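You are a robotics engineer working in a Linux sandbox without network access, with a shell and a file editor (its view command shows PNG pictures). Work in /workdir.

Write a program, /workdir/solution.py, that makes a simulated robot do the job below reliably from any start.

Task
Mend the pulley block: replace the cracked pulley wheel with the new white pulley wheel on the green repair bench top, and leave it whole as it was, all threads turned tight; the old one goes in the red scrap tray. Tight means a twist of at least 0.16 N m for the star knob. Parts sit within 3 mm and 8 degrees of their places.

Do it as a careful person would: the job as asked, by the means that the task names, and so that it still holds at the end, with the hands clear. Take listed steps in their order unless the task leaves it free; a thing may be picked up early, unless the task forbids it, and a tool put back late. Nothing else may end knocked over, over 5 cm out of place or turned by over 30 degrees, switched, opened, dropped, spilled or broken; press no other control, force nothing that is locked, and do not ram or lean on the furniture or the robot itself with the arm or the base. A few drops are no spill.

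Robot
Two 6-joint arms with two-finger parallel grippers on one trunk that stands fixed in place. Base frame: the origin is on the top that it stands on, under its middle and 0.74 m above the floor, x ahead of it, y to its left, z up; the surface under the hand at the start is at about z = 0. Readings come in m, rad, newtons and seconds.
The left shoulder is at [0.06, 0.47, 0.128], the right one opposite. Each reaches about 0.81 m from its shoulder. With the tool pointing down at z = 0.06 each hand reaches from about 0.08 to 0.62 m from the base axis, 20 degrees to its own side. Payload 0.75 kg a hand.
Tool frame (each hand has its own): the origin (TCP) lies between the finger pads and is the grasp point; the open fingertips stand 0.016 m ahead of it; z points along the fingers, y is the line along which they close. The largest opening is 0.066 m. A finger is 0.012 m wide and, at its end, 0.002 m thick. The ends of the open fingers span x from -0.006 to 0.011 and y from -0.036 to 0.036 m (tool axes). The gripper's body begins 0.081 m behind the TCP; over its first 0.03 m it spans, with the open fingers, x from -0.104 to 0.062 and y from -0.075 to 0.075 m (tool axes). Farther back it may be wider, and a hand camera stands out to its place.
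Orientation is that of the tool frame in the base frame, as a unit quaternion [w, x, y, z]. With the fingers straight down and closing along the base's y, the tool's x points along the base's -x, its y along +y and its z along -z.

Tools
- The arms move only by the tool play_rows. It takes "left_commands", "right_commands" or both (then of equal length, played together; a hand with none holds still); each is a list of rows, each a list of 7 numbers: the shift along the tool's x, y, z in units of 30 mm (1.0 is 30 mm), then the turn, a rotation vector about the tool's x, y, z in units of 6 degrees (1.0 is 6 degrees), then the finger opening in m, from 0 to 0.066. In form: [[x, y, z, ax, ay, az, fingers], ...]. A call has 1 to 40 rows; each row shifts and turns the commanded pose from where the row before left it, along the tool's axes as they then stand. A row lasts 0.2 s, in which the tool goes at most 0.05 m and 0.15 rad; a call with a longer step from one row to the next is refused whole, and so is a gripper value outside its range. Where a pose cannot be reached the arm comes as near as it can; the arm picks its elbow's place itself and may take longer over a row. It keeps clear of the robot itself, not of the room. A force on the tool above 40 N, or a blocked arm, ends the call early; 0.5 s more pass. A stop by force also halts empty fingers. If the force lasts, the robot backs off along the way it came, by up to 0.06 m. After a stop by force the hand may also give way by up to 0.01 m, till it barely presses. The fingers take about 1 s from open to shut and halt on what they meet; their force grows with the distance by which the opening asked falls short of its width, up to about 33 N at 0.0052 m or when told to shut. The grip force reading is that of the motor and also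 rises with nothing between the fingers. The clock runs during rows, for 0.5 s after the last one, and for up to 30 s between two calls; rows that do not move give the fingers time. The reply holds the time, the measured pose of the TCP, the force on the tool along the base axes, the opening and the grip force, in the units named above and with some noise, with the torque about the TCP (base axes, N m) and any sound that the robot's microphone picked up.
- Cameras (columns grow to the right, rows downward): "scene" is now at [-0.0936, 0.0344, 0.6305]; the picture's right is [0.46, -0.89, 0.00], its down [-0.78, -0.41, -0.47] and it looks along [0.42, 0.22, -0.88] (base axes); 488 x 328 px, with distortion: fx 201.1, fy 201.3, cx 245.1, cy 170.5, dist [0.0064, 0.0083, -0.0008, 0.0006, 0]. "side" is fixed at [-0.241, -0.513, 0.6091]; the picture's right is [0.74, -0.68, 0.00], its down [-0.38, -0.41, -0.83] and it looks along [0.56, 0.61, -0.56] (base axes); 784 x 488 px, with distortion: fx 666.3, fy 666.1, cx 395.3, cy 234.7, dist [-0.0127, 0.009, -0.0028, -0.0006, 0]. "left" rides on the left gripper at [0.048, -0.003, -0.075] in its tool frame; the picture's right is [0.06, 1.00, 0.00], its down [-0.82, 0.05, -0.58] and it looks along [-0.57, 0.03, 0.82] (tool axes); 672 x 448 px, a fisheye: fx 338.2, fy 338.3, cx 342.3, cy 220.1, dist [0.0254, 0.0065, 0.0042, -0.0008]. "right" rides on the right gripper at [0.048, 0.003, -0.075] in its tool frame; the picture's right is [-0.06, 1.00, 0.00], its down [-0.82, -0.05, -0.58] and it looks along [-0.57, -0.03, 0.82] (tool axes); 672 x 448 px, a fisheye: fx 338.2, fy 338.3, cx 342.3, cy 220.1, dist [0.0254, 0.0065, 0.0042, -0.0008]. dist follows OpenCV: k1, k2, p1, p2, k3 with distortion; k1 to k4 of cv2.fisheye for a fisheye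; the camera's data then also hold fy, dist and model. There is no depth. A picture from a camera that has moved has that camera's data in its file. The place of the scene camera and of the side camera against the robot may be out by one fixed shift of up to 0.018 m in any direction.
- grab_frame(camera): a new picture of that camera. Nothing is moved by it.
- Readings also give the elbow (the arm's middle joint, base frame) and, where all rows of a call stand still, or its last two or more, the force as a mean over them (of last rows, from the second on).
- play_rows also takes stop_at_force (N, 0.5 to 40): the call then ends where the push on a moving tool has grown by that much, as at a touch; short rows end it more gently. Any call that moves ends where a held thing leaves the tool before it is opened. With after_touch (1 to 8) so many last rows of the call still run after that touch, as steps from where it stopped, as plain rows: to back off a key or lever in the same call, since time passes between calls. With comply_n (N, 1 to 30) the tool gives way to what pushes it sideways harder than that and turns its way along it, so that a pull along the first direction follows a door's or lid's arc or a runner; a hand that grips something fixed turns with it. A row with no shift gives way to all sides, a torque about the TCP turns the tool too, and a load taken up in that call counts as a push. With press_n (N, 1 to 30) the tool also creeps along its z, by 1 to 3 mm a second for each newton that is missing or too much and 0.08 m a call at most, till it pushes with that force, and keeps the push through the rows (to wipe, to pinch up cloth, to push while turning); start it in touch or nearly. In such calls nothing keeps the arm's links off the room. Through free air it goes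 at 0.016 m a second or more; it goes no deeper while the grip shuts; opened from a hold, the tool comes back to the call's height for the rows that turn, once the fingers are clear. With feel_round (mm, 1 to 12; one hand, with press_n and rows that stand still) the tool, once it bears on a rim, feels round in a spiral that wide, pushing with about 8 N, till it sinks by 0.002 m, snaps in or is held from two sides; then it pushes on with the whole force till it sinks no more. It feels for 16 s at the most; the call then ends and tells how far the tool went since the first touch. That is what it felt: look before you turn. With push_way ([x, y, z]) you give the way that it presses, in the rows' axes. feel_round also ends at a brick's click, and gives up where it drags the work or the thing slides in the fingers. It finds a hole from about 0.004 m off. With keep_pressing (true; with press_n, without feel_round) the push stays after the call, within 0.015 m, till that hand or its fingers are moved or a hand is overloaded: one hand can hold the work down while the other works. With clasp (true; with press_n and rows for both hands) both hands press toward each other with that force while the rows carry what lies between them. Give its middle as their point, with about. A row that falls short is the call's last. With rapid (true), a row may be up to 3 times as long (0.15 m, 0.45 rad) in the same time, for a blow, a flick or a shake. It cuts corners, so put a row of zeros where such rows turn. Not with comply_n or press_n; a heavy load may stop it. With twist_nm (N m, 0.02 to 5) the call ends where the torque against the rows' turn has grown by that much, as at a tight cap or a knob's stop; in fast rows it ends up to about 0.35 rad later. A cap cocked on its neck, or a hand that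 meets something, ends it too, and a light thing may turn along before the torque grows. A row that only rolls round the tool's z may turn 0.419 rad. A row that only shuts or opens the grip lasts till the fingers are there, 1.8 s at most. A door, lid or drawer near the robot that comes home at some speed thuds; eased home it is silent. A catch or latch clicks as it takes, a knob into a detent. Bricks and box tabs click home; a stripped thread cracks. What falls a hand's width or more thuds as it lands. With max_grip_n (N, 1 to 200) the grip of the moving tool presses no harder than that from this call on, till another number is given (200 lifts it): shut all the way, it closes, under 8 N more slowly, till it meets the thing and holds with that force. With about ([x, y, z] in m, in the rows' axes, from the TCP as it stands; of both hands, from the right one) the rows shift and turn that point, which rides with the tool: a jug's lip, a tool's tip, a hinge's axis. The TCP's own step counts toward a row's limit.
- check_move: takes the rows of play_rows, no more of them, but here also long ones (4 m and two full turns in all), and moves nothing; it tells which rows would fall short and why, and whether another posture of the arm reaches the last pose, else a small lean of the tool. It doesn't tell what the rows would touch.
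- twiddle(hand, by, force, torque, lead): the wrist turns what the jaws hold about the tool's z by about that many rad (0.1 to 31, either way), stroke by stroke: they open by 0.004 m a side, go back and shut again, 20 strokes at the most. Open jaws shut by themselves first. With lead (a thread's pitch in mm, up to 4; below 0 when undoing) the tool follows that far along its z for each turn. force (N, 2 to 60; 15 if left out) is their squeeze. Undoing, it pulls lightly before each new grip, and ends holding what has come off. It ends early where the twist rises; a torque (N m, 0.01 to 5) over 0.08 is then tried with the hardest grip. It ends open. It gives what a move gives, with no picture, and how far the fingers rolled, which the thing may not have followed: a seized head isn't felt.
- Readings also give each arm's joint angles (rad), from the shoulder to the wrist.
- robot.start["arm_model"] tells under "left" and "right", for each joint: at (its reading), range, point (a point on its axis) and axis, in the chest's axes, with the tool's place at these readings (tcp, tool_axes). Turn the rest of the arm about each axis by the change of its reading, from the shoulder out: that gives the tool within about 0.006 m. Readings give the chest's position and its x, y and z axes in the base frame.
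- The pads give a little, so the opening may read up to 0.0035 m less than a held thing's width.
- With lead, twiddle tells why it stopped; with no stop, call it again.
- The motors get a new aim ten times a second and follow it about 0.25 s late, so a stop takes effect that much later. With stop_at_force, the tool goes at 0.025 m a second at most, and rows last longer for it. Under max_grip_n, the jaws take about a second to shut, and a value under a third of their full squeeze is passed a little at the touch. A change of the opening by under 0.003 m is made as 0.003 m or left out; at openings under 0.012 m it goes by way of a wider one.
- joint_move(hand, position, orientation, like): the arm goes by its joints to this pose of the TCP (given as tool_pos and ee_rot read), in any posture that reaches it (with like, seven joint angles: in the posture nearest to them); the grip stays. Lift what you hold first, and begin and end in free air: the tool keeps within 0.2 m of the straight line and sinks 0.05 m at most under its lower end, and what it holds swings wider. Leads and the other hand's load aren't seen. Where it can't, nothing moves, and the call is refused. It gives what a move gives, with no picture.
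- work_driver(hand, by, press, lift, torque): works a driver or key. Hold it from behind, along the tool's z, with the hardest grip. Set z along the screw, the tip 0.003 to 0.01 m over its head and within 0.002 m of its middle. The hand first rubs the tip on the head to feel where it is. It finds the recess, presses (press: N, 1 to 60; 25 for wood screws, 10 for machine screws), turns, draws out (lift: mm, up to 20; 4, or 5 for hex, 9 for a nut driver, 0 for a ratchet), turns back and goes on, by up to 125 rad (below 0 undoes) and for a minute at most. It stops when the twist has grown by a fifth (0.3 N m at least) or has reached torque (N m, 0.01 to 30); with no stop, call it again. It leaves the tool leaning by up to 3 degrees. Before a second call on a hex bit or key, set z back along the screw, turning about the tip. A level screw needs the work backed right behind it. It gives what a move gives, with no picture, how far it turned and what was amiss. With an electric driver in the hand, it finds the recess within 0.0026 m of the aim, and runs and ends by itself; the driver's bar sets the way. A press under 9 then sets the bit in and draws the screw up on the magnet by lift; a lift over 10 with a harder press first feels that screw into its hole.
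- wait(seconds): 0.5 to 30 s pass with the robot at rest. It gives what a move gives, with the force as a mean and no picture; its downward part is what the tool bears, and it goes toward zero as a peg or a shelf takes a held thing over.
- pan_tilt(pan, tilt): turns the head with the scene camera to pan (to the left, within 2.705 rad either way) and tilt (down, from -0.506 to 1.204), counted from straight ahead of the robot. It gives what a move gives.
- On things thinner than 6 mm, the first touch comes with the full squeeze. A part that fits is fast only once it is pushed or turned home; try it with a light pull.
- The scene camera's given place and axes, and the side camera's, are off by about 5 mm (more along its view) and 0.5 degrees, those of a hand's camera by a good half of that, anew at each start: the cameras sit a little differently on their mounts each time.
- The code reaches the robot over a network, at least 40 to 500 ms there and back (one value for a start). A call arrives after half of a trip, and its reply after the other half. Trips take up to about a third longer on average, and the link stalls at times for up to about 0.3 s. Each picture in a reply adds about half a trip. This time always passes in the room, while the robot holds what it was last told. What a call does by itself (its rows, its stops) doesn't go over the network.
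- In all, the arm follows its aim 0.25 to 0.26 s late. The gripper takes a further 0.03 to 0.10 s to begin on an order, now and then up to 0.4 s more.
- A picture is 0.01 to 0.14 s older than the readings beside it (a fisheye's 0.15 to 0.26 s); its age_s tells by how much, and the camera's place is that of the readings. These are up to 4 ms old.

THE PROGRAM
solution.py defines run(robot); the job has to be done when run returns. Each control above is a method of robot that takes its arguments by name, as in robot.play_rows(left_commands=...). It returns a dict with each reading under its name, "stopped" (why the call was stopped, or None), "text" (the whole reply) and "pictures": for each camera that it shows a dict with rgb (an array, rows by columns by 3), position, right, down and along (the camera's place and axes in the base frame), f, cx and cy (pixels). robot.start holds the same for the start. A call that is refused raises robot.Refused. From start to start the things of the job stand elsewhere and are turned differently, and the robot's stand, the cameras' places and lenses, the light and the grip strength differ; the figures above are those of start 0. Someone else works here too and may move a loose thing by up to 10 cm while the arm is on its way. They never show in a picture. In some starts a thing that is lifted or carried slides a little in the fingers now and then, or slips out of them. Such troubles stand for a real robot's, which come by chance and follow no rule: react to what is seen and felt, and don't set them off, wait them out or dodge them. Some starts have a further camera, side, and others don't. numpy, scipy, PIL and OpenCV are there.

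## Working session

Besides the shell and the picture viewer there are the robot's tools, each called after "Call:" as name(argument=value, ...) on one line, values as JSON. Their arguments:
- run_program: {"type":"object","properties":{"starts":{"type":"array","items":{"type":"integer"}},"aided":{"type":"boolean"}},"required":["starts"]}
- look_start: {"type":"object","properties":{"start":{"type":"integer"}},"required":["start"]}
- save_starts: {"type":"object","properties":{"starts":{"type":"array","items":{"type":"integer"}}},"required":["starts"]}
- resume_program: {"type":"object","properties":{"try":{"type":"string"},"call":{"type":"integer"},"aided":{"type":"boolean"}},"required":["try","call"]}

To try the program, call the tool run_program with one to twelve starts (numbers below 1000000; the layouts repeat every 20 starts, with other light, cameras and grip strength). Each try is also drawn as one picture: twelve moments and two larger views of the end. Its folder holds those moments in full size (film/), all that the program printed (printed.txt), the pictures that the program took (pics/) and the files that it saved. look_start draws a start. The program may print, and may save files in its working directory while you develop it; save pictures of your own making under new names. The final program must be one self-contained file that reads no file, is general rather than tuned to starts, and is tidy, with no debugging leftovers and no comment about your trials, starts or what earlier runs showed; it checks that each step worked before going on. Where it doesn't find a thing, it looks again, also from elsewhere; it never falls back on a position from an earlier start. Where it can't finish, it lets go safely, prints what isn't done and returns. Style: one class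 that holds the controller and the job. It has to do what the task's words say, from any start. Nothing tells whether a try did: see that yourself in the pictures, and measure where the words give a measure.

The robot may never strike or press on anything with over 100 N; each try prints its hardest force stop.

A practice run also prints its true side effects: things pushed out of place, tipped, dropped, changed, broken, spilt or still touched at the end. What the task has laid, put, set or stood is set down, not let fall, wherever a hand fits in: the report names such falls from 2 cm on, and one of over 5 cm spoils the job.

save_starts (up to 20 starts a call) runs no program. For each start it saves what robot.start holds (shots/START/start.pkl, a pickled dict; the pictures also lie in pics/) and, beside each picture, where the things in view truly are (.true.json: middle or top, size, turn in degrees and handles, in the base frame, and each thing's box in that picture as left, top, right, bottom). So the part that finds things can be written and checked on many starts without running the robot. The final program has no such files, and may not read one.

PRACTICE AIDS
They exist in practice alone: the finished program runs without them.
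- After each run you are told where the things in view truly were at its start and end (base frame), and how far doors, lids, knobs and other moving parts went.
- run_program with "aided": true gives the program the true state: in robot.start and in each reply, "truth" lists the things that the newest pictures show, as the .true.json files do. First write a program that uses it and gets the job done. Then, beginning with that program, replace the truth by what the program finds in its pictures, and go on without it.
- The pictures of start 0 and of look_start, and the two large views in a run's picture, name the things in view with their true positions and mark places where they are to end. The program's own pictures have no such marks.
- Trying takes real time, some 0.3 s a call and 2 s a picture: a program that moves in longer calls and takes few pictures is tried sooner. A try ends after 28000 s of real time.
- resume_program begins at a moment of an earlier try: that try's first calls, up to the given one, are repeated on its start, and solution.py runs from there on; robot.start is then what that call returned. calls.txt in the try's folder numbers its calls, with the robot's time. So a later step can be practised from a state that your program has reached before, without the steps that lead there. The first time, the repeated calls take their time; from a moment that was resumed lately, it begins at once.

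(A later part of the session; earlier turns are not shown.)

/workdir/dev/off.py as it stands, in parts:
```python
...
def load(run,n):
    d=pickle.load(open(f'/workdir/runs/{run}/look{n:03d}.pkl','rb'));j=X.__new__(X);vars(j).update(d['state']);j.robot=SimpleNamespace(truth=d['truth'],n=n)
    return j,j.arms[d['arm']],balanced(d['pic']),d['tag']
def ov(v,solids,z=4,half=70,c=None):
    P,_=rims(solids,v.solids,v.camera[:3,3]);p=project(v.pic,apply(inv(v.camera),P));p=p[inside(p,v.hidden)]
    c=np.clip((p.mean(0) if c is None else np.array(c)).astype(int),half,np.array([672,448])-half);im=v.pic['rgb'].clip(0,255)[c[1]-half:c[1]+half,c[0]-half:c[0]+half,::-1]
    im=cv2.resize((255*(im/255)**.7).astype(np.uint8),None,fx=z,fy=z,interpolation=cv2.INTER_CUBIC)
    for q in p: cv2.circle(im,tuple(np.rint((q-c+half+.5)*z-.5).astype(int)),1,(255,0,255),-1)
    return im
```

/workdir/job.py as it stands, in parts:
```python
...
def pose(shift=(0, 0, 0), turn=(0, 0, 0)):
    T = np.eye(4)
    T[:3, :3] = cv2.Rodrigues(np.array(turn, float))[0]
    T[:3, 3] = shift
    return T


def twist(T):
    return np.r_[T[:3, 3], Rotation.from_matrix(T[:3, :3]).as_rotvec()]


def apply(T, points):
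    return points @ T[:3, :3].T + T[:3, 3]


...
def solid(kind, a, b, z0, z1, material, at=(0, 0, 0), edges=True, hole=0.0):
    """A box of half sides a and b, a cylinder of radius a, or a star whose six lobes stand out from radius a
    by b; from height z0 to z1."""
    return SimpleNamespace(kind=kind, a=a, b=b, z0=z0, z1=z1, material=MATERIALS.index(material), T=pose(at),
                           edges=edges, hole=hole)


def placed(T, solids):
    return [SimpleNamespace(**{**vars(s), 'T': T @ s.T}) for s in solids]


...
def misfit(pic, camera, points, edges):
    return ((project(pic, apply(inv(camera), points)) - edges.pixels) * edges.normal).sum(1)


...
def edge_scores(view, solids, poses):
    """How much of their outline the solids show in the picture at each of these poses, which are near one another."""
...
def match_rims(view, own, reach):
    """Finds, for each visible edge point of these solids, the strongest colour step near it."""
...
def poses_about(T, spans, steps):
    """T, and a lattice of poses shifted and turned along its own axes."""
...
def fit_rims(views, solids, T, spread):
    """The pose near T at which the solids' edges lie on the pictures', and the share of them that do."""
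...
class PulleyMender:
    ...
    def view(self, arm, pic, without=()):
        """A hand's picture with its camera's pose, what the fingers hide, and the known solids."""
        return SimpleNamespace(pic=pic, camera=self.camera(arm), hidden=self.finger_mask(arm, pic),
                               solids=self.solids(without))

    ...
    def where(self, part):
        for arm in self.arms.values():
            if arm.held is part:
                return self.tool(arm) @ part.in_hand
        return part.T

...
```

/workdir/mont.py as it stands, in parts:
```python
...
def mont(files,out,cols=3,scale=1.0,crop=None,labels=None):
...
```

```bash
cd /workdir && sed -n 800,1120p job.py
```

```text
    def posture(self, arm, T):
        """Joint readings that reach a pose comfortably, or None."""
        if self.stretch(arm, T) > 0.588:
            return None
        x, y = (apply(inv(self.base(arm)), T[:3, 3]) - arm.pivots[0])[:2]
        seed = arm.at.copy()
        seed[0] += np.arctan2(y, x) - np.arctan2(*(arm.home[:3, 3] - arm.pivots[0])[1::-1])
        spin = heading(self.base(arm) @ self.forward(arm, seed)[0]) - heading(T)
        seed[5] = (seed[5] + arm.roll_sign * spin + np.pi) % (2 * np.pi) - np.pi
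        q = self.joints_for(arm, T, seed)
        return q if q is not None and abs(q[5]) < 2.2 else None

    def clearance(self, arm, T, points):
        room = hand_clearance(T, arm.width if arm.held else arm.opening, points)
        return min(room, part_clearance(T @ arm.held.in_hand, arm.held.kind, points)) if arm.held else room

    def travel(self, arm, goal, within=None):
        """Takes the hand, pointing down, over all that stands in the way to the goal."""
        start, q, points = self.tool(arm), self.posture(arm, goal), self.obstacles()
        if q is None:
            raise Trouble(f'a place is out of reach of the {arm.name} arm')
        spin = q[0] - arm.q[0] - arm.roll_sign * (q[5] - arm.q[5])
        spin += (heading(goal) - heading(start) - spin + np.pi) % (2 * np.pi) - np.pi
        way = goal[:3, 3] - start[:3, 3]
        count = int(np.ceil(max(norm(way[:2]) / 0.022, abs(spin) / 0.11, 1)))
        path = []
        for share in np.arange(count + 1) / count:
            T = downward(start[:3, 3] + share * way, heading(start) + share * spin)
            T[2, 3] = max(T[2, 3], TIP + 0.04)
            while T[2, 3] < 0.14 and self.clearance(arm, raised(T, -0.005), points) < 0.012:
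                T[2, 3] += 0.005
            path.append(T)
        for T, height in zip(path, maximum_filter1d([T[2, 3] for T in path], 3)):
            T[2, 3] = height
        self.move(arm, *path, goal)
        if within:
            self.settle(arm, goal, within)

    def rest(self, arm):
        """Takes an arm out of the way, to its own side."""
        place = apply(self.base(arm), arm.pivots[0] * [1, 1, 0] + [0.2, -0.08 * arm.side, 0.2])
        if norm(self.tool(arm)[:3, 3] - place) > 0.03:
            self.travel(arm, downward(place, heading(self.base(arm)) - arm.side * np.pi / 4))

    def call_on(self, arm):
        for other in self.arms.values():
            if other is not arm:
                self.rest(other)

    def learn_arm(self, arm):
        """Calibrates an arm from views of the block."""
        self.call_on(arm)
        self.see_fingers(arm, balanced(self.robot.start['pictures'][arm.name]))
        s, along = arm.side, -arm.side * np.pi / 2
        views = [((0, 0.09, 0.18), 0), ((-0.09, 0.03, 0.15), 1.57), ((0, 0.16, 0.1), 0), ((0.03, 0.09, 0.15), -0.6),
                 ((0, 0, 0.135), 0), ((-0.05, 0.1, 0.2), 0.6), ((-0.03, 0.14, 0.14), 0.3), ((0.02, 0.05, 0.18), -0.3)]
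        for (x, y, z), turn in views:
            goals = (downward((x, s * (y + k), z), along + s * turn) for k in np.arange(0, 0.2, 0.01))
            goal = next((T for T in goals if self.stretch(arm, T) < 0.57), None)
            if goal is not None:
                self.travel(arm, goal)
                pic = self.snap(arm)
                self.see_fingers(arm, pic)
                self.see_block(arm, pic)
            if len(arm.views) >= 5 and arm.finger_views:
                return
        raise Trouble(f'the {arm.name} hand did not get a good sight of the block')

    def grasps(self, arm, kind, T):
        """The hand's reachable poses on a part that stands at T, the best first."""
        grip, options = GRIPS[kind], []
        points = self.obstacles(without=[part for part in self.parts.values() if part.T is T])
        for turn in np.arange(0, 2 * np.pi - 0.01, grip.symmetry):
            G = T @ pose(turn=(0, 0, turn)) @ grip.tool
            q = self.posture(arm, raised(G, 0.04))
            if q is not None:
                options.append((min(hand_clearance(G, grip.opening, points), 0.02) - 0.003 * abs(q[5]), G))
        return [G for _, G in sorted(options, key=lambda option: -option[0])]

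    def over_seat(self, arm, part):
        """The hand's pose on a part in its seat, with the fingers across the block."""
        seat = self.parts['plate'].T @ part.seat
        return downward(seat[:3, 3], heading(seat) - (arm.side + 1) * np.pi / 2) @ np.diag([-1.0, 1, -1, 1])

    def free_spot(self, part, arms):
        """A pose near the block where these arms can put a part down and take it again."""
        kept = [tops(placed(p.spot, SHAPES[p.kind])) for p in self.parts.values() if p.spot is not None and p is not part]
        gone = [p for p in self.parts.values() if p is part or p.seated and p.kind == 'knob' != part.kind]
        points, grip = np.vstack([self.obstacles(without=gone), *kept]), GRIPS[part.kind]
        spans = np.array([norm((self.spots - apply(self.base(arm), arm.pivots[0]))[:, :2], axis=1) for arm in arms])
        order = norm(self.spots - (0 if part.spot is None else part.spot[:3, 3]), axis=1).argsort()
        spots = self.spots[order[((spans > 0.2) & (spans < 0.545))[:, order].all(0)]]
        for room, far in ((0.025, 0.26), (0.014, 0.28), (0.01, 0.5)):
            for spot in spots[norm(spots, axis=1) < far]:
                near = points[abs(points - spot)[:, :2].max(1) < 0.16]
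                poses = [next((T for T in (pose(spot, (0, 0, arm.side * np.radians(turn))) for turn in (-90, -45, 0, -135))
                               if part_clearance(T, part.kind, near) > 1.6 * room
                               and hand_clearance(T @ grip.tool, grip.opening, near) > room
                               and self.posture(arm, T @ grip.tool) is not None), None) for arm in arms]
                if all(T is not None for T in poses):
                    return poses[0]
        raise Trouble('there is no room on the bench')

    # ---- handling ----

    def take(self, arm, part, G):
        """Comes down on a part from just above it and grips it."""
        grip = GRIPS[part.kind]
        self.move(arm, raised(G, 0.003), step=0.012)
        self.settle(arm, G, 0.0006, 3)
        self.close_on(arm, part)

    def close_on(self, arm, part):
        grip = GRIPS[part.kind]
        if abs(self.grip(arm, 0, max_grip_n=20) - grip.width) > 0.003:
            self.grip(arm, grip.opening)
            raise Trouble(f'the fingers did not close on the {part.kind}')
        x, _, z = apply(inv(self.tool(arm)), part.T[:3, 3])
        part.in_hand, part.seated, arm.held = pose((x, 0, z)) @ np.diag([-1.0, 1, -1, 1]), False, part
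        self.see_held(arm)

    def let_go(self, arm, floor):
        """Opens the fingers and draws them up clear of the part, which stands at this height."""
        part = arm.held
        T = self.where(part)
        part.T, arm.held = pose((*T[:2, 3], floor), (0, 0, heading(T))), None
        self.move(arm, raised(self.tool(arm), 0.0003), learn=False, still=0)
        self.grip(arm, GRIPS[part.kind].opening)
        top = max(floor + FACES[part.kind].z1, AXLE_TOP if part.seated else 0.032)
        self.move(arm, raised(self.tool(arm), top + TIP + 0.012 - self.tool(arm)[2, 3]), step=0.012)

    def hand_for(self, arm, T):
        """The tool's pose that brings the held part to T."""
        return T @ inv(arm.held.in_hand)

    def set_down(self, arm, T):
        """Lowers the held part until it stands at T."""
        goal = self.hand_for(arm, T)
        self.move(arm, raised(goal, 0.005), step=0.008, learn=False)
        for depth in (0.0015, 0.003, 0.005):
            if self.move(arm, raised(goal, -depth), step=0.004, learn=False)[2] < -0.001:
                break
        return self.where(arm.held)[2, 3] - T[2, 3]

    def park(self, arm, *takers):
        part = arm.held
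        T = self.free_spot(part, [arm, *takers])
        self.travel(arm, self.hand_for(arm, raised(T, 0.045)))
        self.see_held(arm)
        self.set_down(arm, T)
        self.let_go(arm, 0)
        part.spot = None
        self.locate(arm, part)

    def fetch(self, arm, part):
        """Picks a part up from the bench."""
        self.call_on(arm)
        for _ in range(5):
            options, before = self.grasps(arm, part.kind, part.T), part.T
            if not options:
                raise Trouble(f'the {part.kind} is out of reach of the {arm.name} arm')
            arm.opening = GRIPS[part.kind].opening
            self.travel(arm, raised(options[0], 0.04))
            if not self.locate(arm, part):
                self.search(part)
            elif norm(part.T[:3, 3] - before[:3, 3]) < 0.012:
                G = min(self.grasps(arm, part.kind, part.T), key=lambda G: norm(gap(G, self.tool(arm))[3:]))
                if GRIPS[part.kind].symmetry < 0.5:
                    G = pose(part.T[:3, 3] - before[:3, 3]) @ options[0]
                self.settle(arm, raised(G, FACES[part.kind].z1 + 0.012), 0.001)
                return self.take(arm, part, G)
        raise Trouble(f'the {part.kind} does not stay in one place')

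    def take_off(self, arm, part):
        """Takes a part off its axle."""
        self.call_on(arm)
        arm.opening = GRIPS[part.kind].opening
        G = self.over_seat(arm, part) @ GRIPS[part.kind].tool
        top = max(AXLE_TOP, part.T[2, 3] + FACES[part.kind].z1)
        self.travel(arm, raised(G, top + TIP + 0.012 - G[2, 3]), 0.001)
        self.see_plate(arm)
        G = self.over_seat(arm, part) @ GRIPS[part.kind].tool
        if part.kind == 'knob':
            self.unscrew(arm, part, G)
        else:
            self.take(arm, part, G)
        self.move(arm, raised(self.tool(arm), AXLE_TOP + 0.012 - self.where(part)[2, 3]), step=0.006, learn=False)
        self.see_held(arm)

    def thread_on(self, arm, target):
        """Brings the held part's hole over the axle's end and down around it."""
        part = arm.held
        over = raised(target(), AXLE_TOP + 0.009 - part.seat[2, 3])
        self.settle(arm, self.hand_for(arm, over), 0.001)
        self.see_plate(arm)
        self.see_held(arm)
        over = raised(target(), AXLE_TOP - part.seat[2, 3])
        self.settle(arm, self.hand_for(arm, raised(over, 0.003)), 0.0005)
        for depth in (0.003, 0.006):
            self.move(arm, self.hand_for(arm, raised(over, -depth)), step=0.003, learn=False)
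        return AXLE_TOP - self.where(part)[2, 3]

    def fit(self, arm):
        """Puts the held part on its axle."""
        part = arm.held
        self.travel(arm, self.hand_for(arm, raised(self.over_seat(arm, part), AXLE_TOP + 0.013 - part.seat[2, 3])))
        if self.thread_on(arm, lambda: self.over_seat(arm, part)) < 0.003:
            raise Trouble(f'the {part.kind} did not go on its axle')
        self.set_down(arm, self.over_seat(arm, part))
        part.seated = True
        self.let_go(arm, part.seat[2, 3])
        self.see_plate(arm)

    # ---- knobs ----

    def roll(self, arm, angle, rise=0.0):
        """Commanded poses that roll the tool about its own axis, clockwise from above, while it rises."""
        count = int(np.ceil(abs(angle) / 0.41))
        return [arm.command @ pose((0, 0, -rise))] + [arm.command @ pose((0, 0, -rise), (0, 0, angle * (k + 1) / count))
                                                       for k in range(count)]

    def wind(self, arm, way):
        """Rolls the hand by whole lobes to where a stroke in this direction begins."""
        angle = -way * STROKE / 2 - arm.roll_sign * arm.q[5]
        angle = np.round(angle / (np.pi / 3)) * np.pi / 3
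        if abs(arm.roll_sign * arm.q[5] + angle) > 3.0:
            angle += way * np.pi / 3
        self.play(arm, self.roll(arm, angle), still=1)
        return angle

    def stroke(self, arm, angle, **options):
        arm.opening = 0.028
        self.play(arm, self.roll(arm, angle), still=1, max_grip_n=15, **options)

    def back(self, arm, angle):
        arm.opening = 0.048
        self.play(arm, [arm.command] + self.roll(arm, angle, angle * PITCH / (2 * np.pi)), still=0)

    def unscrew(self, arm, part, G):
        self.move(arm, G, step=0.01)
        self.settle(arm, G, 0.0006, 3)
        self.wind(arm, -1)
        for k in range(8):
            if k:
                self.back(arm, STROKE)
            self.stroke(arm, -STROKE)
        part.T = raised(self.parts['plate'].T @ part.seat, 0.009)
        self.close_on(arm, part)

    def screw_on(self, arm):
        part = arm.held
        self.travel(arm, self.hand_for(arm, raised(self.over_seat(arm, part), AXLE_TOP + 0.013 - part.seat[2, 3])))
        turn = pose(turn=(0, 0, -self.wind(arm, 1)))
        self.thread_on(arm, lambda: self.over_seat(arm, part) @ turn)
        self.play(arm, self.roll(arm, STROKE), still=1)
        arm.held, part.seated = None, True
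        part.T = raised(self.parts['plate'].T @ part.seat, 0.008)
        for k in range(8):
            self.back(arm, -STROKE)
            if k == 0:
                self.settle(arm, downward((*part.T[:2, 3], part.T[2, 3] + 0.024), heading(self.tool(arm))), 0.0007, 3)
            try:
                self.stroke(arm, STROKE if k < 6 else 0.01, twist_nm=0.15)
            except Trouble:
                break
            if k == 6:
                break
        for _ in range(40):
            self.play(arm, self.roll(arm, 0.2 if abs(self.reply[arm.name + '_ft_torque'][2]) < 0.1 else 0.06)[1:], still=1)
            print('twist', self.reply[arm.name + '_ft_torque'][2], arm.q[5])
            if self.reply[arm.name + '_ft_torque'][2] > 0.29:
                break
        part.T = self.parts['plate'].T @ part.seat
        self.play(arm, self.roll(arm, -0.03)[1:], still=1)
        self.grip(arm, 0.05)
        self.move(arm, raised(self.tool(arm), 0.035), step=0.012)
        self.see_plate(arm)

    # ---- the job ----

    def scrap(self, arm):
        tray = self.parts['tray']
        for _ in range(4):
            before = tray.T
            G = self.grasps(arm, 'cracked', pose(tray.T[:3, 3] + [0, 0, 0.004]))[0]
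            self.travel(arm, raised(G, 0.07))
            if self.locate(arm, tray) and norm(tray.T[:3, 3] - before[:3, 3]) < 0.012:
                break
        T = pose(tray.T[:3, 3] + [0, 0, 0.004], (0, 0, heading(G)))
        self.settle(arm, self.hand_for(arm, raised(T, 0.04)), 0.002)
        self.set_down(arm, T)
        self.let_go(arm, 0.004)
        self.see_plate(arm)

    def prepare(self):
        self.survey()
        ends = [downward((0, end * AXLE_Y, 0.13), 0) for end in (-1, 1)]
        self.main, self.helper = sorted(self.arms.values(), key=lambda arm: max(self.stretch(arm, T) for T in ends))
        self.learn_arm(self.helper)
        self.learn_arm(self.main)
        self.end = -1
        self.parts['wheel', self.end].kind = 'cracked'
        self.parts['new wheel'].seat = self.parts['wheel', self.end].seat
        self.plan_spots()

    def carrier(self, part, T):
        """The arm that reaches both a part and its goal, if there is one."""
        ends = [downward((*place[:2, 3], 0.13 if norm(place[:2, 3]) < 0.05 else 0.1), 0) for place in (part.T, T)]
        return next((arm for arm in (self.main, self.helper) if max(self.stretch(arm, end) for end in ends) < 0.58), None)

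    def plan_spots(self):
        """Shares out the bench, to the hand-overs and the long cover plate first."""
        old, new = self.parts['wheel', self.end], self.parts['new wheel']
        for part, goal in ((old, self.parts['tray'].T), (new, new.seat)):
            if self.carrier(part, goal) is None:
                part.spot = self.free_spot(part, [self.main, self.helper])
        for name in ('cover', ('knob', -1), ('knob', 1), ('washer', -1), ('washer', 1), ('spacer', self.end)):
            self.parts[name].spot = self.free_spot(self.parts[name], [self.main])
```

```bash
cd /workdir && cat dev/exp3.py dev/dbg.py dev/off.py dev/k1.py dev/lk.py dev/fake.py; cat solution.py; ls runs
```

```text
from dbg import *
import time
NAMES=dict(knob='star knob',washer='thick washer',cover='cover plate',wheel='white pulley',cracked='cracked',tray='scrap tray',spacer='spacer')
class X(PulleyMender):
    def snap(j,a):
        raw=j.robot.grab_frame(camera=a.name)['pictures'][a.name];tag=sys._getframe(1).f_code.co_name+':'+sys._getframe(2).f_code.co_name
        pickle.dump(dict(pic=raw,state={k:v for k,v in state(j).items() if k not in('spots','clutter','last_fit')},tag=tag,arm=a.name,truth=j.robot.truth),open(f'look{j.robot.n:03d}.pkl','wb'))
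        return balanced(raw)
    def ck(j,tag):
        pickle.dump(state(j),open(f'state{j.robot.n:03d}.pkl','wb'));print('CHECKPOINT',j.robot.n,tag,'clock',j.reply['clock'],'wall',round(time.time()-j.t0),flush=True)
    def show(j,a,tag=''): print('  ',j.robot.n,tag,'tcp',j.tool(a)[:3,3]*1e3,'w',a.width,'F',j.reply[a.name+'_force'],'q6',round(a.q[5],2))
    def true(j,part):
        c=[t for t in j.robot.truth if NAMES[part.kind] in t['name'] and 'centre' in t]
        if not c: return None
        W=j.where(part);t=min(c,key=lambda t:norm(np.array(t['centre'])-[.25,j.yb,0]-W[:3,3]))
        return pose(np.array(t['centre'])-[.25,j.yb,t['size'][2]/2],(0,0,np.radians(t['yaw']))),t['tilt']
    def see_block(j,a,pic):
        b=j.tool(a);ok=super().see_block(a,pic);print('  block',j.robot.n,a.name,ok,gap(j.tool(a),b)*1e3,len(j.last_fit[2]),j.last_fit[1].tried);return ok
    def set_down(j,a,T):
        r=super().set_down(a,T);j.show(a,'set down %.1f'%(r*1e3));return r
    def thread_on(j,a,t):
        r=super().thread_on(a,t);j.show(a,'threaded %.1f'%(r*1e3));return r
    def close_on(j,a,p):
        j.show(a,'before grip');super().close_on(a,p);j.show(a,'gripped %s'%(p.in_hand[:3,3]*1e3))
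class A(X):
    def see_held(j,a):
        j.snap(a);t=j.true(a.held)
        if t: print('   held',j.robot.n,a.held.name,'true-model',(t[0][:3,3]-j.where(a.held)[:3,3])*1e3,'tilt',t[1])
    def see_plate(j,a): j.snap(a)
    def locate(j,a,p):
        pic=j.snap(a);t=j.true(p)
        if t is None:
            f=sightings(pic,j.camera(a),j.finger_mask(a,pic),FACES[p.kind],p.T[:2,3],.05);print('   sight',f[0][0],(f[0][1][:3,3]-p.T[:3,3])*1e3)
            if f[0][0]>.8: p.T=f[0][1]
            return True
        print('   locate',j.robot.n,p.name,'true-model',(t[0][:3,3]-p.T[:3,3])*1e3,'tilt',t[1]);p.T=t[0];p.T[2,3]=0;return True
def setup(robot,cls):
    robot=Spy(robot);j=cls(robot);j.t0=time.time()
    if 'truth' in robot.start: j.yb=[t for t in robot.start['truth'] if t['name']=='axle plate'][0]['centre'][1]
    return j
def resume(robot,path,cls):
    n=int(path[-7:-4]);robot=Spy(robot,n);j=cls.__new__(cls);vars(j).update(pickle.load(open('/workdir/runs/'+path,'rb')));j.robot=robot;j.t0=time.time();return j
def steps(j,first=0):
    P=j.parts;m,h=j.main,j.helper;e=j.end;far=-m.side;S=[]
    def off(k): j.take_off(m,P[k]);j.park(m)
    for k in(('knob',far),('knob',-far),('washer',far),('washer',-far),'cover',('spacer',e)): S.append((f'off {k}',lambda k=k:off(k)))
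    def scrap():
        p=P['wheel',e];a=j.carrier(p,P['tray'].T)
        if a is None: j.take_off(m,p);j.park(m,h);j.fetch(h,p);a=h
        else: j.take_off(a,p)
        j.scrap(a)
    def new():
        p=P['new wheel']
        a=j.carrier(p,p.seat)
        if a is None: j.fetch(h,p);j.park(h,m);a=m
        j.fetch(a,p);j.fit(a)
    S+=[('scrap',scrap),('new',new)]
    def on(k): j.fetch(m,P[k]);(j.screw_on if k[0]=='knob' else j.fit)(m)
    for k in(('spacer',e),'cover',('washer',far),('washer',-far),('knob',far),('knob',-far)): S.append((f'on {k}',lambda k=k:on(k)))
    for i,(n,f) in list(enumerate(S))[first:]: f();j.ck(f'{i} {n}')
    j.rest(m);j.rest(h)
import sys,pickle,time,copy,numpy as np,cv2
sys.path[:0]=['/workdir','/workdir/dev']
from job import *
np.set_printoptions(precision=2,suppress=True,linewidth=200)
class Spy:
    """counts calls, keeps texts"""
    def __init__(s,robot,n=0): s.r=robot;s.n=n;s.start=robot.start;s.Refused=robot.Refused;s.truth=None;s.log=open('texts.txt','w')
    def __getattr__(s,k):
        f=getattr(s.r,k)
        def g(**a):
            r=f(**a);s.n+=1
            if 'truth' in r: s.truth=r['truth']
            t=[l for l in r['text'].split('\n') if not l.startswith(('left_','right_','chest','head','clock','taken','truth')) and 'joints allow' not in l]
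            s.log.write(f"{s.n} {k} {({x:y for x,y in a.items() if 'commands' not in x})} t={r.get('clock')} stopped={r['stopped']} {t}\n");s.log.flush()
            return r
        return g
def state(j): return {k:v for k,v in vars(j).items() if k not in('robot',) and not callable(v)}
def draw(pic,Tc,solids,edges=None,z=2,box=None):
    im=cv2.resize(pic['rgb'][:,:,::-1],None,fx=z,fy=z,interpolation=cv2.INTER_CUBIC);o=Tc[:3,3]
    for s in solids:
        X,t=outline(s,o,0.001);dist=np.linalg.norm(X-o,axis=1);d,w=cast(solids,o,(X-o)/dist[:,None])
        for p in project(pic,apply(inv(Tc),X[d>dist-0.0005])): 
            u,v=np.rint((p+.5)*z-.5).astype(int)
            if 0<=u<im.shape[1] and 0<=v<im.shape[0]: im[v:v+1+(z>2),u:u+1+(z>2)]=(255,0,255)
    if edges is not None:
        for p in edges.pixels: cv2.circle(im,tuple(np.rint((p+.5)*z-.5).astype(int)),1,(0,255,255),-1)
    return im if box is None else im[box[1]*z:box[3]*z,box[0]*z:box[2]*z]
from exp3 import *
from mont import mont
import glob,job
def load(run,n):
    d=pickle.load(open(f'/workdir/runs/{run}/look{n:03d}.pkl','rb'));j=X.__new__(X);vars(j).update(d['state']);j.robot=SimpleNamespace(truth=d['truth'],n=n)
    return j,j.arms[d['arm']],balanced(d['pic']),d['tag']
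def ov(v,solids,z=4,half=70,c=None):
    P,_=rims(solids,v.solids,v.camera[:3,3]);p=project(v.pic,apply(inv(v.camera),P));p=p[inside(p,v.hidden)]
    c=np.clip((p.mean(0) if c is None else np.array(c)).astype(int),half,np.array([672,448])-half);im=v.pic['rgb'].clip(0,255)[c[1]-half:c[1]+half,c[0]-half:c[0]+half,::-1]
    im=cv2.resize((255*(im/255)**.7).astype(np.uint8),None,fx=z,fy=z,interpolation=cv2.INTER_CUBIC)
    for q in p: cv2.circle(im,tuple(np.rint((q-c+half+.5)*z-.5).astype(int)),1,(255,0,255),-1)
    return im
from off import *
ims=[]
for n,k in((61,-1),(339,-1),(96,1),(31,-1),(51,-1),(347,-1),(353,-1),(389,-1)):
    j,a,pic,tag=load('009_start0',n);p=j.parts['knob',k];v=j.view(a,pic,[p]);T=j.where(p)
    sp=[.002,.002,0,0,0,.55] if a.held is not p else [.002,0,.003,0,.05,0]
    H=poses_about(T,sp,[.0007]*3+[.05]*3);sc=edge_scores(v,SHAPES['knob'],H);T1=H[sc.argmax()]
    T2,q=fit_rims([v],SHAPES['knob'],T1,np.array(sp));print(n,sc.max(),twist(inv(T)@T2)*1e3,q);ims.append(ov(v,placed(T2,SHAPES['knob']),3,80))
mont(ims,'/workdir/view/a.png',4)
from dbg import *
from mont import mont
import glob
run=sys.argv[1];cols=int(sys.argv[2]);z=float(sys.argv[3]);box=eval(sys.argv[4]);ims=[];labs=[]
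for n in sys.argv[5:]:
    d=pickle.load(open(glob.glob(f'/workdir/runs/{run}/look{int(n):03d}.pkl')[0],'rb'));ims.append(d['pic']['rgb'][:,:,::-1].copy());labs.append(n+' '+d['tag'])
mont(ims,'/workdir/view/a.png',cols,z,box,labs)
# offline check of the planning on the saved starts
from dbg import *
from mont import mont
import time
class R:
    Refused=Exception
    def __init__(s,n): s.start=pickle.load(open(f'/workdir/shots/{n}/start.pkl','rb'))
    def pan_tilt(s,**k): return s.start
    def grab_frame(s,camera): return s.start
ims=[]
for n in map(int,sys.argv[1:]):
    j=PulleyMender(R(n));j.survey();t0=time.time()
    ends = [downward((0, end * AXLE_Y, 0.13), 0) for end in (-1, 1)]
    m,h=sorted(j.arms.values(), key=lambda arm: max(j.stretch(arm, T) for T in ends));P=j.parts;far=-m.side
    P['wheel',-1].kind='cracked';j.main,j.helper,j.end=m,h,-1;P['new wheel'].seat=P['wheel',-1].seat;j.plan_spots()
    for k,arms in [(k,[m]) for k in(('knob',far),('knob',-far),('washer',far),('washer',-far),'cover',('spacer',-1))]+[(k,[m,h]) for k in(('wheel',-1),'new wheel') if P[k].spot is not None]:
        try: P[k].T=j.free_spot(P[k],arms);P[k].seated=False;P[k].spot=None
        except Trouble: print('no room',k)
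    g=[(len(j.grasps(a,'wheel',P['new wheel'].T)),round(float(j.stretch(a,downward(P['tray'].T[:3,3]+[0,0,.1],0))),2)) for a in(m,h)]
    print(n,m.name,max(j.stretch(m,T) for T in ends),g,m.roll_sign,time.time()-t0)
    im=np.full((330,450,3),255,np.uint8);px=lambda p:(int(225-p[1]*500),int(160-p[0]*500))
    for p in j.spots: cv2.circle(im,px(p),0,(0,200,0),1)
    for p in j.obstacles(): cv2.circle(im,px(p),1,(int(min(255,p[2]*2000)),0,int(max(0,255-p[2]*2000))),-1)
    ims.append(im)
mont(ims,'/workdir/view/a.png',4,1,None,sys.argv[1:])
import sys; sys.path[:0]=['/workdir','/workdir/dev']
from exp3 import *
def run(robot):
    j=setup(robot,A);j.prepare();j.ck('prepared')
    print({k:p.T[:2,3]*1e3 for k,p in j.parts.items() if not p.seated},len(j.spots),len(j.clutter))
    steps(j)
002_start0
003_start0
003_start4
003_start8
004_start0
005_start0
006_start0
007_start0
008_start0
009_start0
```

```bash
cd /workdir/dev && cat ../mont.py && python3 lk.py 009_start0 4 2 "(230,100,460,340)" 51 53 55 86 88 90 347 354 396 404 61 339
```

```text
import sys,cv2,numpy as np,os
def mont(files,out,cols=3,scale=1.0,crop=None,labels=None):
    ims=[]
    for i,f in enumerate(files):
        im=cv2.imread(f) if isinstance(f,str) else f
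        if crop: im=im[crop[1]:crop[3],crop[0]:crop[2]]
        if ims and (np.array(im.shape[:2])!=sh).any(): im=cv2.resize(im,(int(sh[1]),int(sh[0])),interpolation=cv2.INTER_CUBIC)
        sh=np.array(im.shape[:2])
        im=cv2.resize(im,None,fx=scale,fy=scale,interpolation=cv2.INTER_CUBIC if scale>=1 else cv2.INTER_AREA)
        lab=labels[i] if labels else (os.path.basename(f) if isinstance(f,str) else str(i))
        cv2.putText(im,lab,(4,14),0,0.5,(0,255,255),1); ims.append(im)
    while len(ims)%cols: ims.append(np.zeros_like(ims[0]))
    cv2.imwrite(out,np.vstack([np.hstack(ims[r:r+cols]) for r in range(0,len(ims),cols)]))
if __name__=='__main__':
    mont(sys.argv[4:],sys.argv[1],int(sys.argv[2]),float(sys.argv[3]))
```

View /workdir/view/a.png

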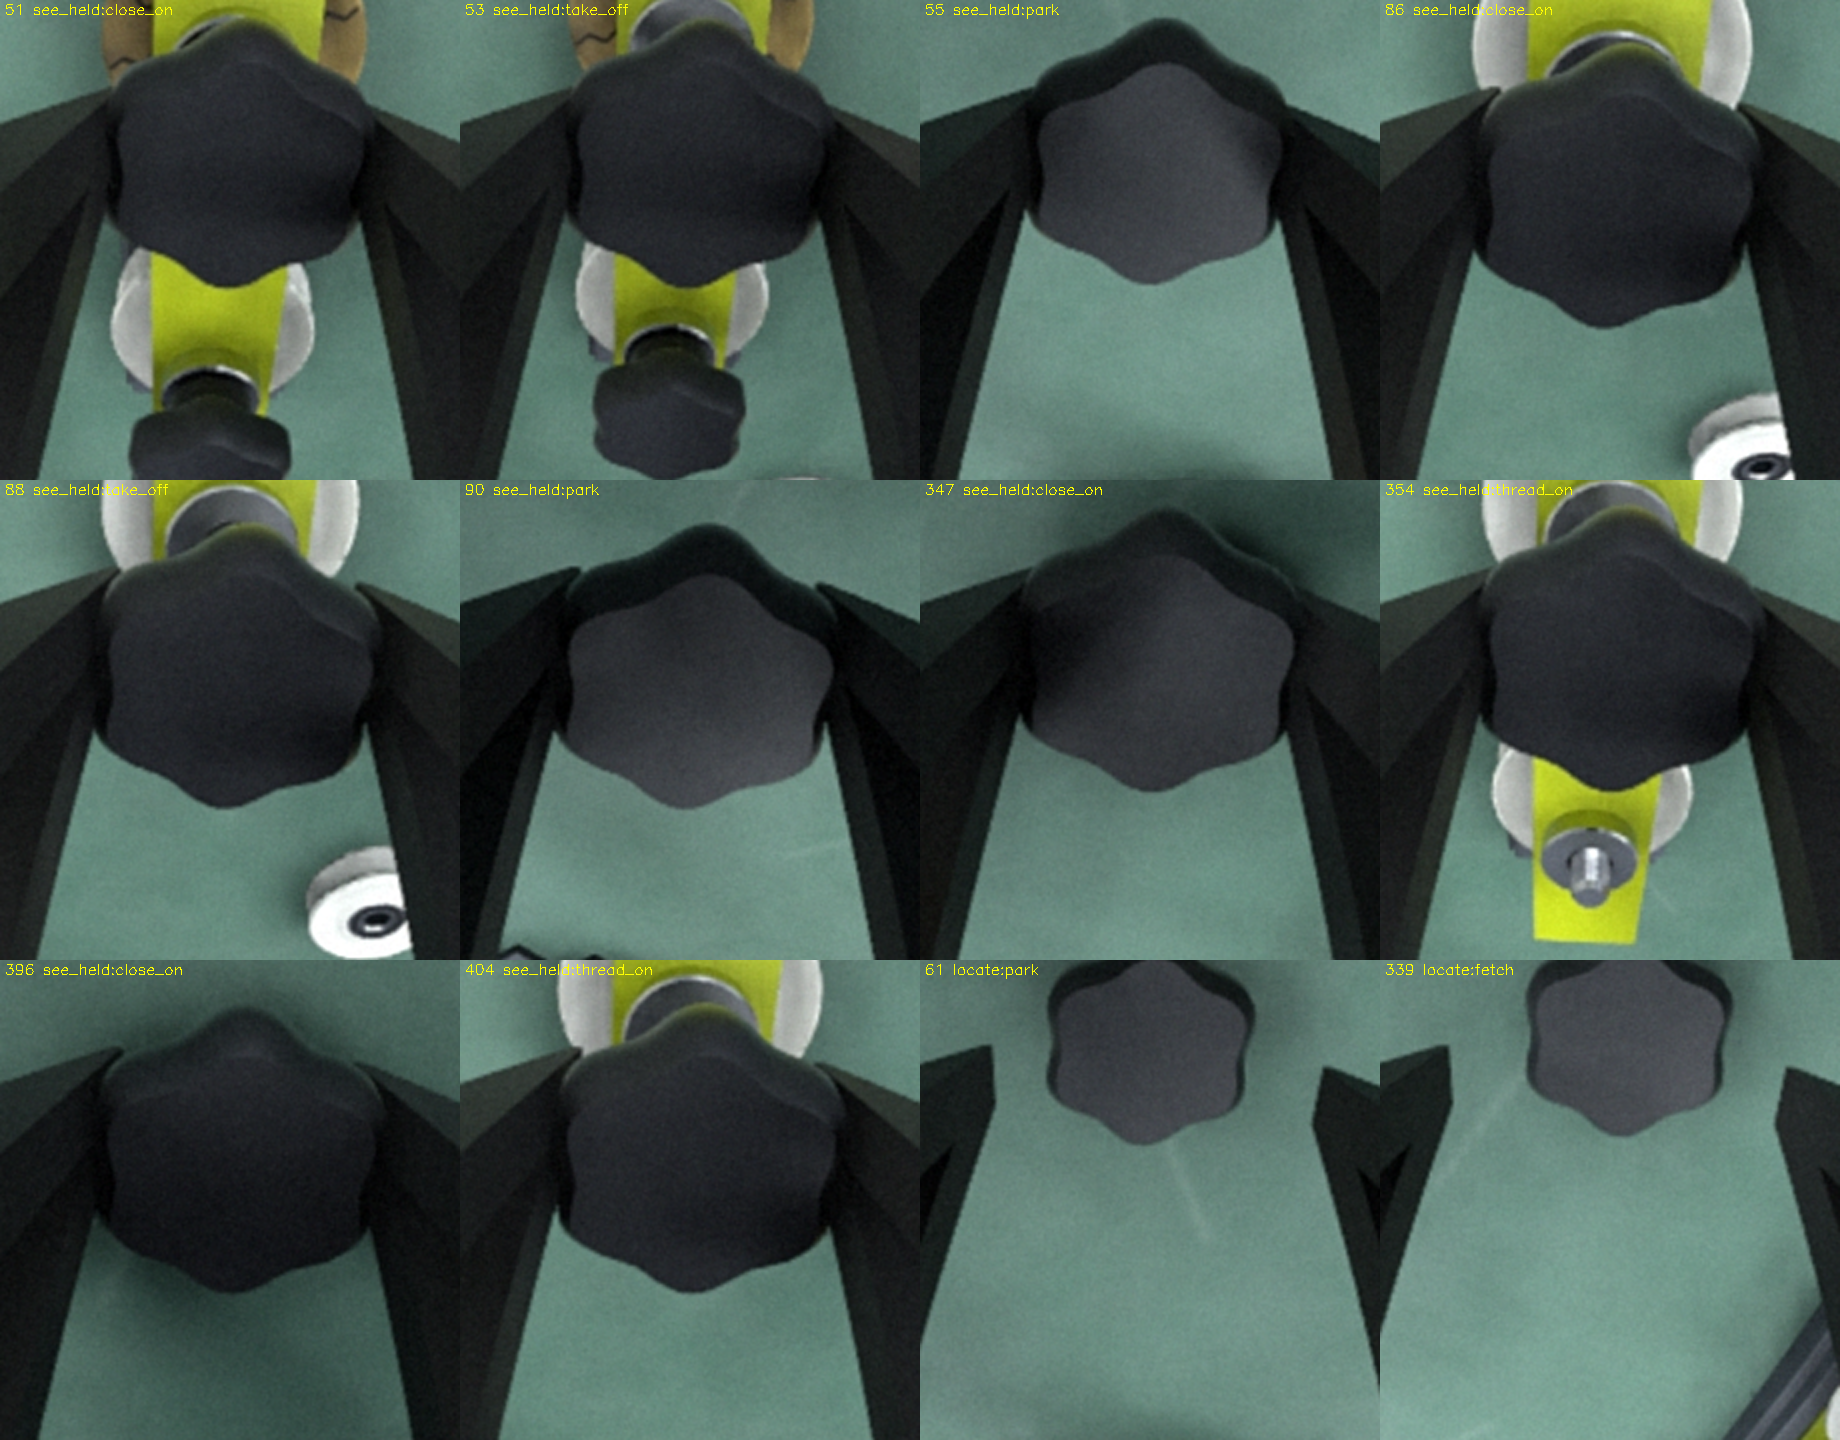

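```bash
cd /workdir/dev && cat > k2.py <<'E'
from off import *
from scipy.optimize import least_squares
def shape(g): return [solid('cyl',0.0105,0,0,0.014,'black'),solid('star',g[0]-.0003,g[1],g[4],0.0268,'black',edges=False),solid('star',g[0],g[1],.027,.027,'black'),solid('star',g[2],g[3],g[4],g[4],'black')]
g=np.array([.0170,.00145,.0189,.0016,.017])
V=[]
for n,k in((61,-1),(339,-1),(96,1),(391,1),(31,-1),(31,1),(65,1),(389,-1),(444,1),(51,-1),(53,-1),(55,-1),(86,1),(88,1),(90,1),(347,-1),(354,-1),(396,1),(404,1)):
    j,a,pic,tag=load('009_start0',n);p=j.parts['knob',k];v=j.view(a,pic,[p]);T=j.where(p)
    sp=np.array([.002,.002,0.001,0,0,.55] if a.held is not p else [.002,0.0007,.003,0,.02,0.05])
    H=poses_about(T,sp*[1,a.held is not p,a.held is p,0,0,a.held is not p],[.0007]*3+[.05]*3);sc=edge_scores(v,shape(g),H);V.append([n,v,H[sc.argmax()],sp,T])
def pts(P,g0,g):
    top=abs(P[:,2]-.027)<1e-4;low=abs(P[:,2]-g0[4])<1e-5;t=np.arctan2(P[:,1],P[:,0]);Q=P.copy()
    for m,a,b,z in((top,g[0],g[1],.027),(low,g[2],g[3],g[4])):
        r=a+b*np.cos(6*t[m]);Q[m]=np.c_[r*np.cos(t[m]),r*np.sin(t[m]),0*r+z]
    return Q
for it,reach in enumerate((4,3,2.5,2,2)):
    M=[]
    for n,v,T,sp,T0 in V:
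        e=match_rims(v,placed(T,shape(g)),reach);M.append((e,apply(inv(T),e.points)))
    def res(x):
        G=x[:5]*1e-3;o=[]
        for i,((n,v,T,sp,T0),(e,P)) in enumerate(zip(V,M)):
            d=x[5+6*i:11+6*i]*np.maximum(sp,1e-6);T1=T@pose(d[:3],d[3:]);r=misfit(v.pic,v.camera,apply(T1,pts(P,g,G)),e)
            o+=[r/np.sqrt(np.sqrt(1+(r/.5)**2)),twist(inv(T0)@T1)/np.maximum(sp,1e-3)*[1,1,1,1,1,.1]]
        return np.concatenate(o)
    s=least_squares(res,np.r_[g*1e3,np.zeros(6*len(V))],max_nfev=6);g=s.x[:5]*1e-3;print(s.x[:5],s.cost)
    for i,w in enumerate(V): d=s.x[5+6*i:11+6*i]*np.maximum(w[3],1e-6);w[2]=w[2]@pose(d[:3],d[3:])
ims=[]
for n,v,T,sp,T0 in V:
    T2,q=fit_rims([v],shape(g),T,sp);print(n,twist(inv(T0)@T)*1e3,twist(inv(T)@T2)*1e3,round(q,2));ims.append(ov(v,placed(T,shape(g)),2,80))
mont(ims,'/workdir/view/a.png',5)
E
time python3 k2.py
```

```text
Traceback (most recent call last):
  File "/workdir/dev/k2.py", line 18, in <module>
    e=match_rims(v,placed(T,shape(g)),reach);M.append((e,apply(inv(T),e.points)))
                                                                      ^^^^^^^^
AttributeError: 'NoneType' object has no attribute 'points'

real	0m2.028s
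user	0m1.795s
sys	0m0.297s
```

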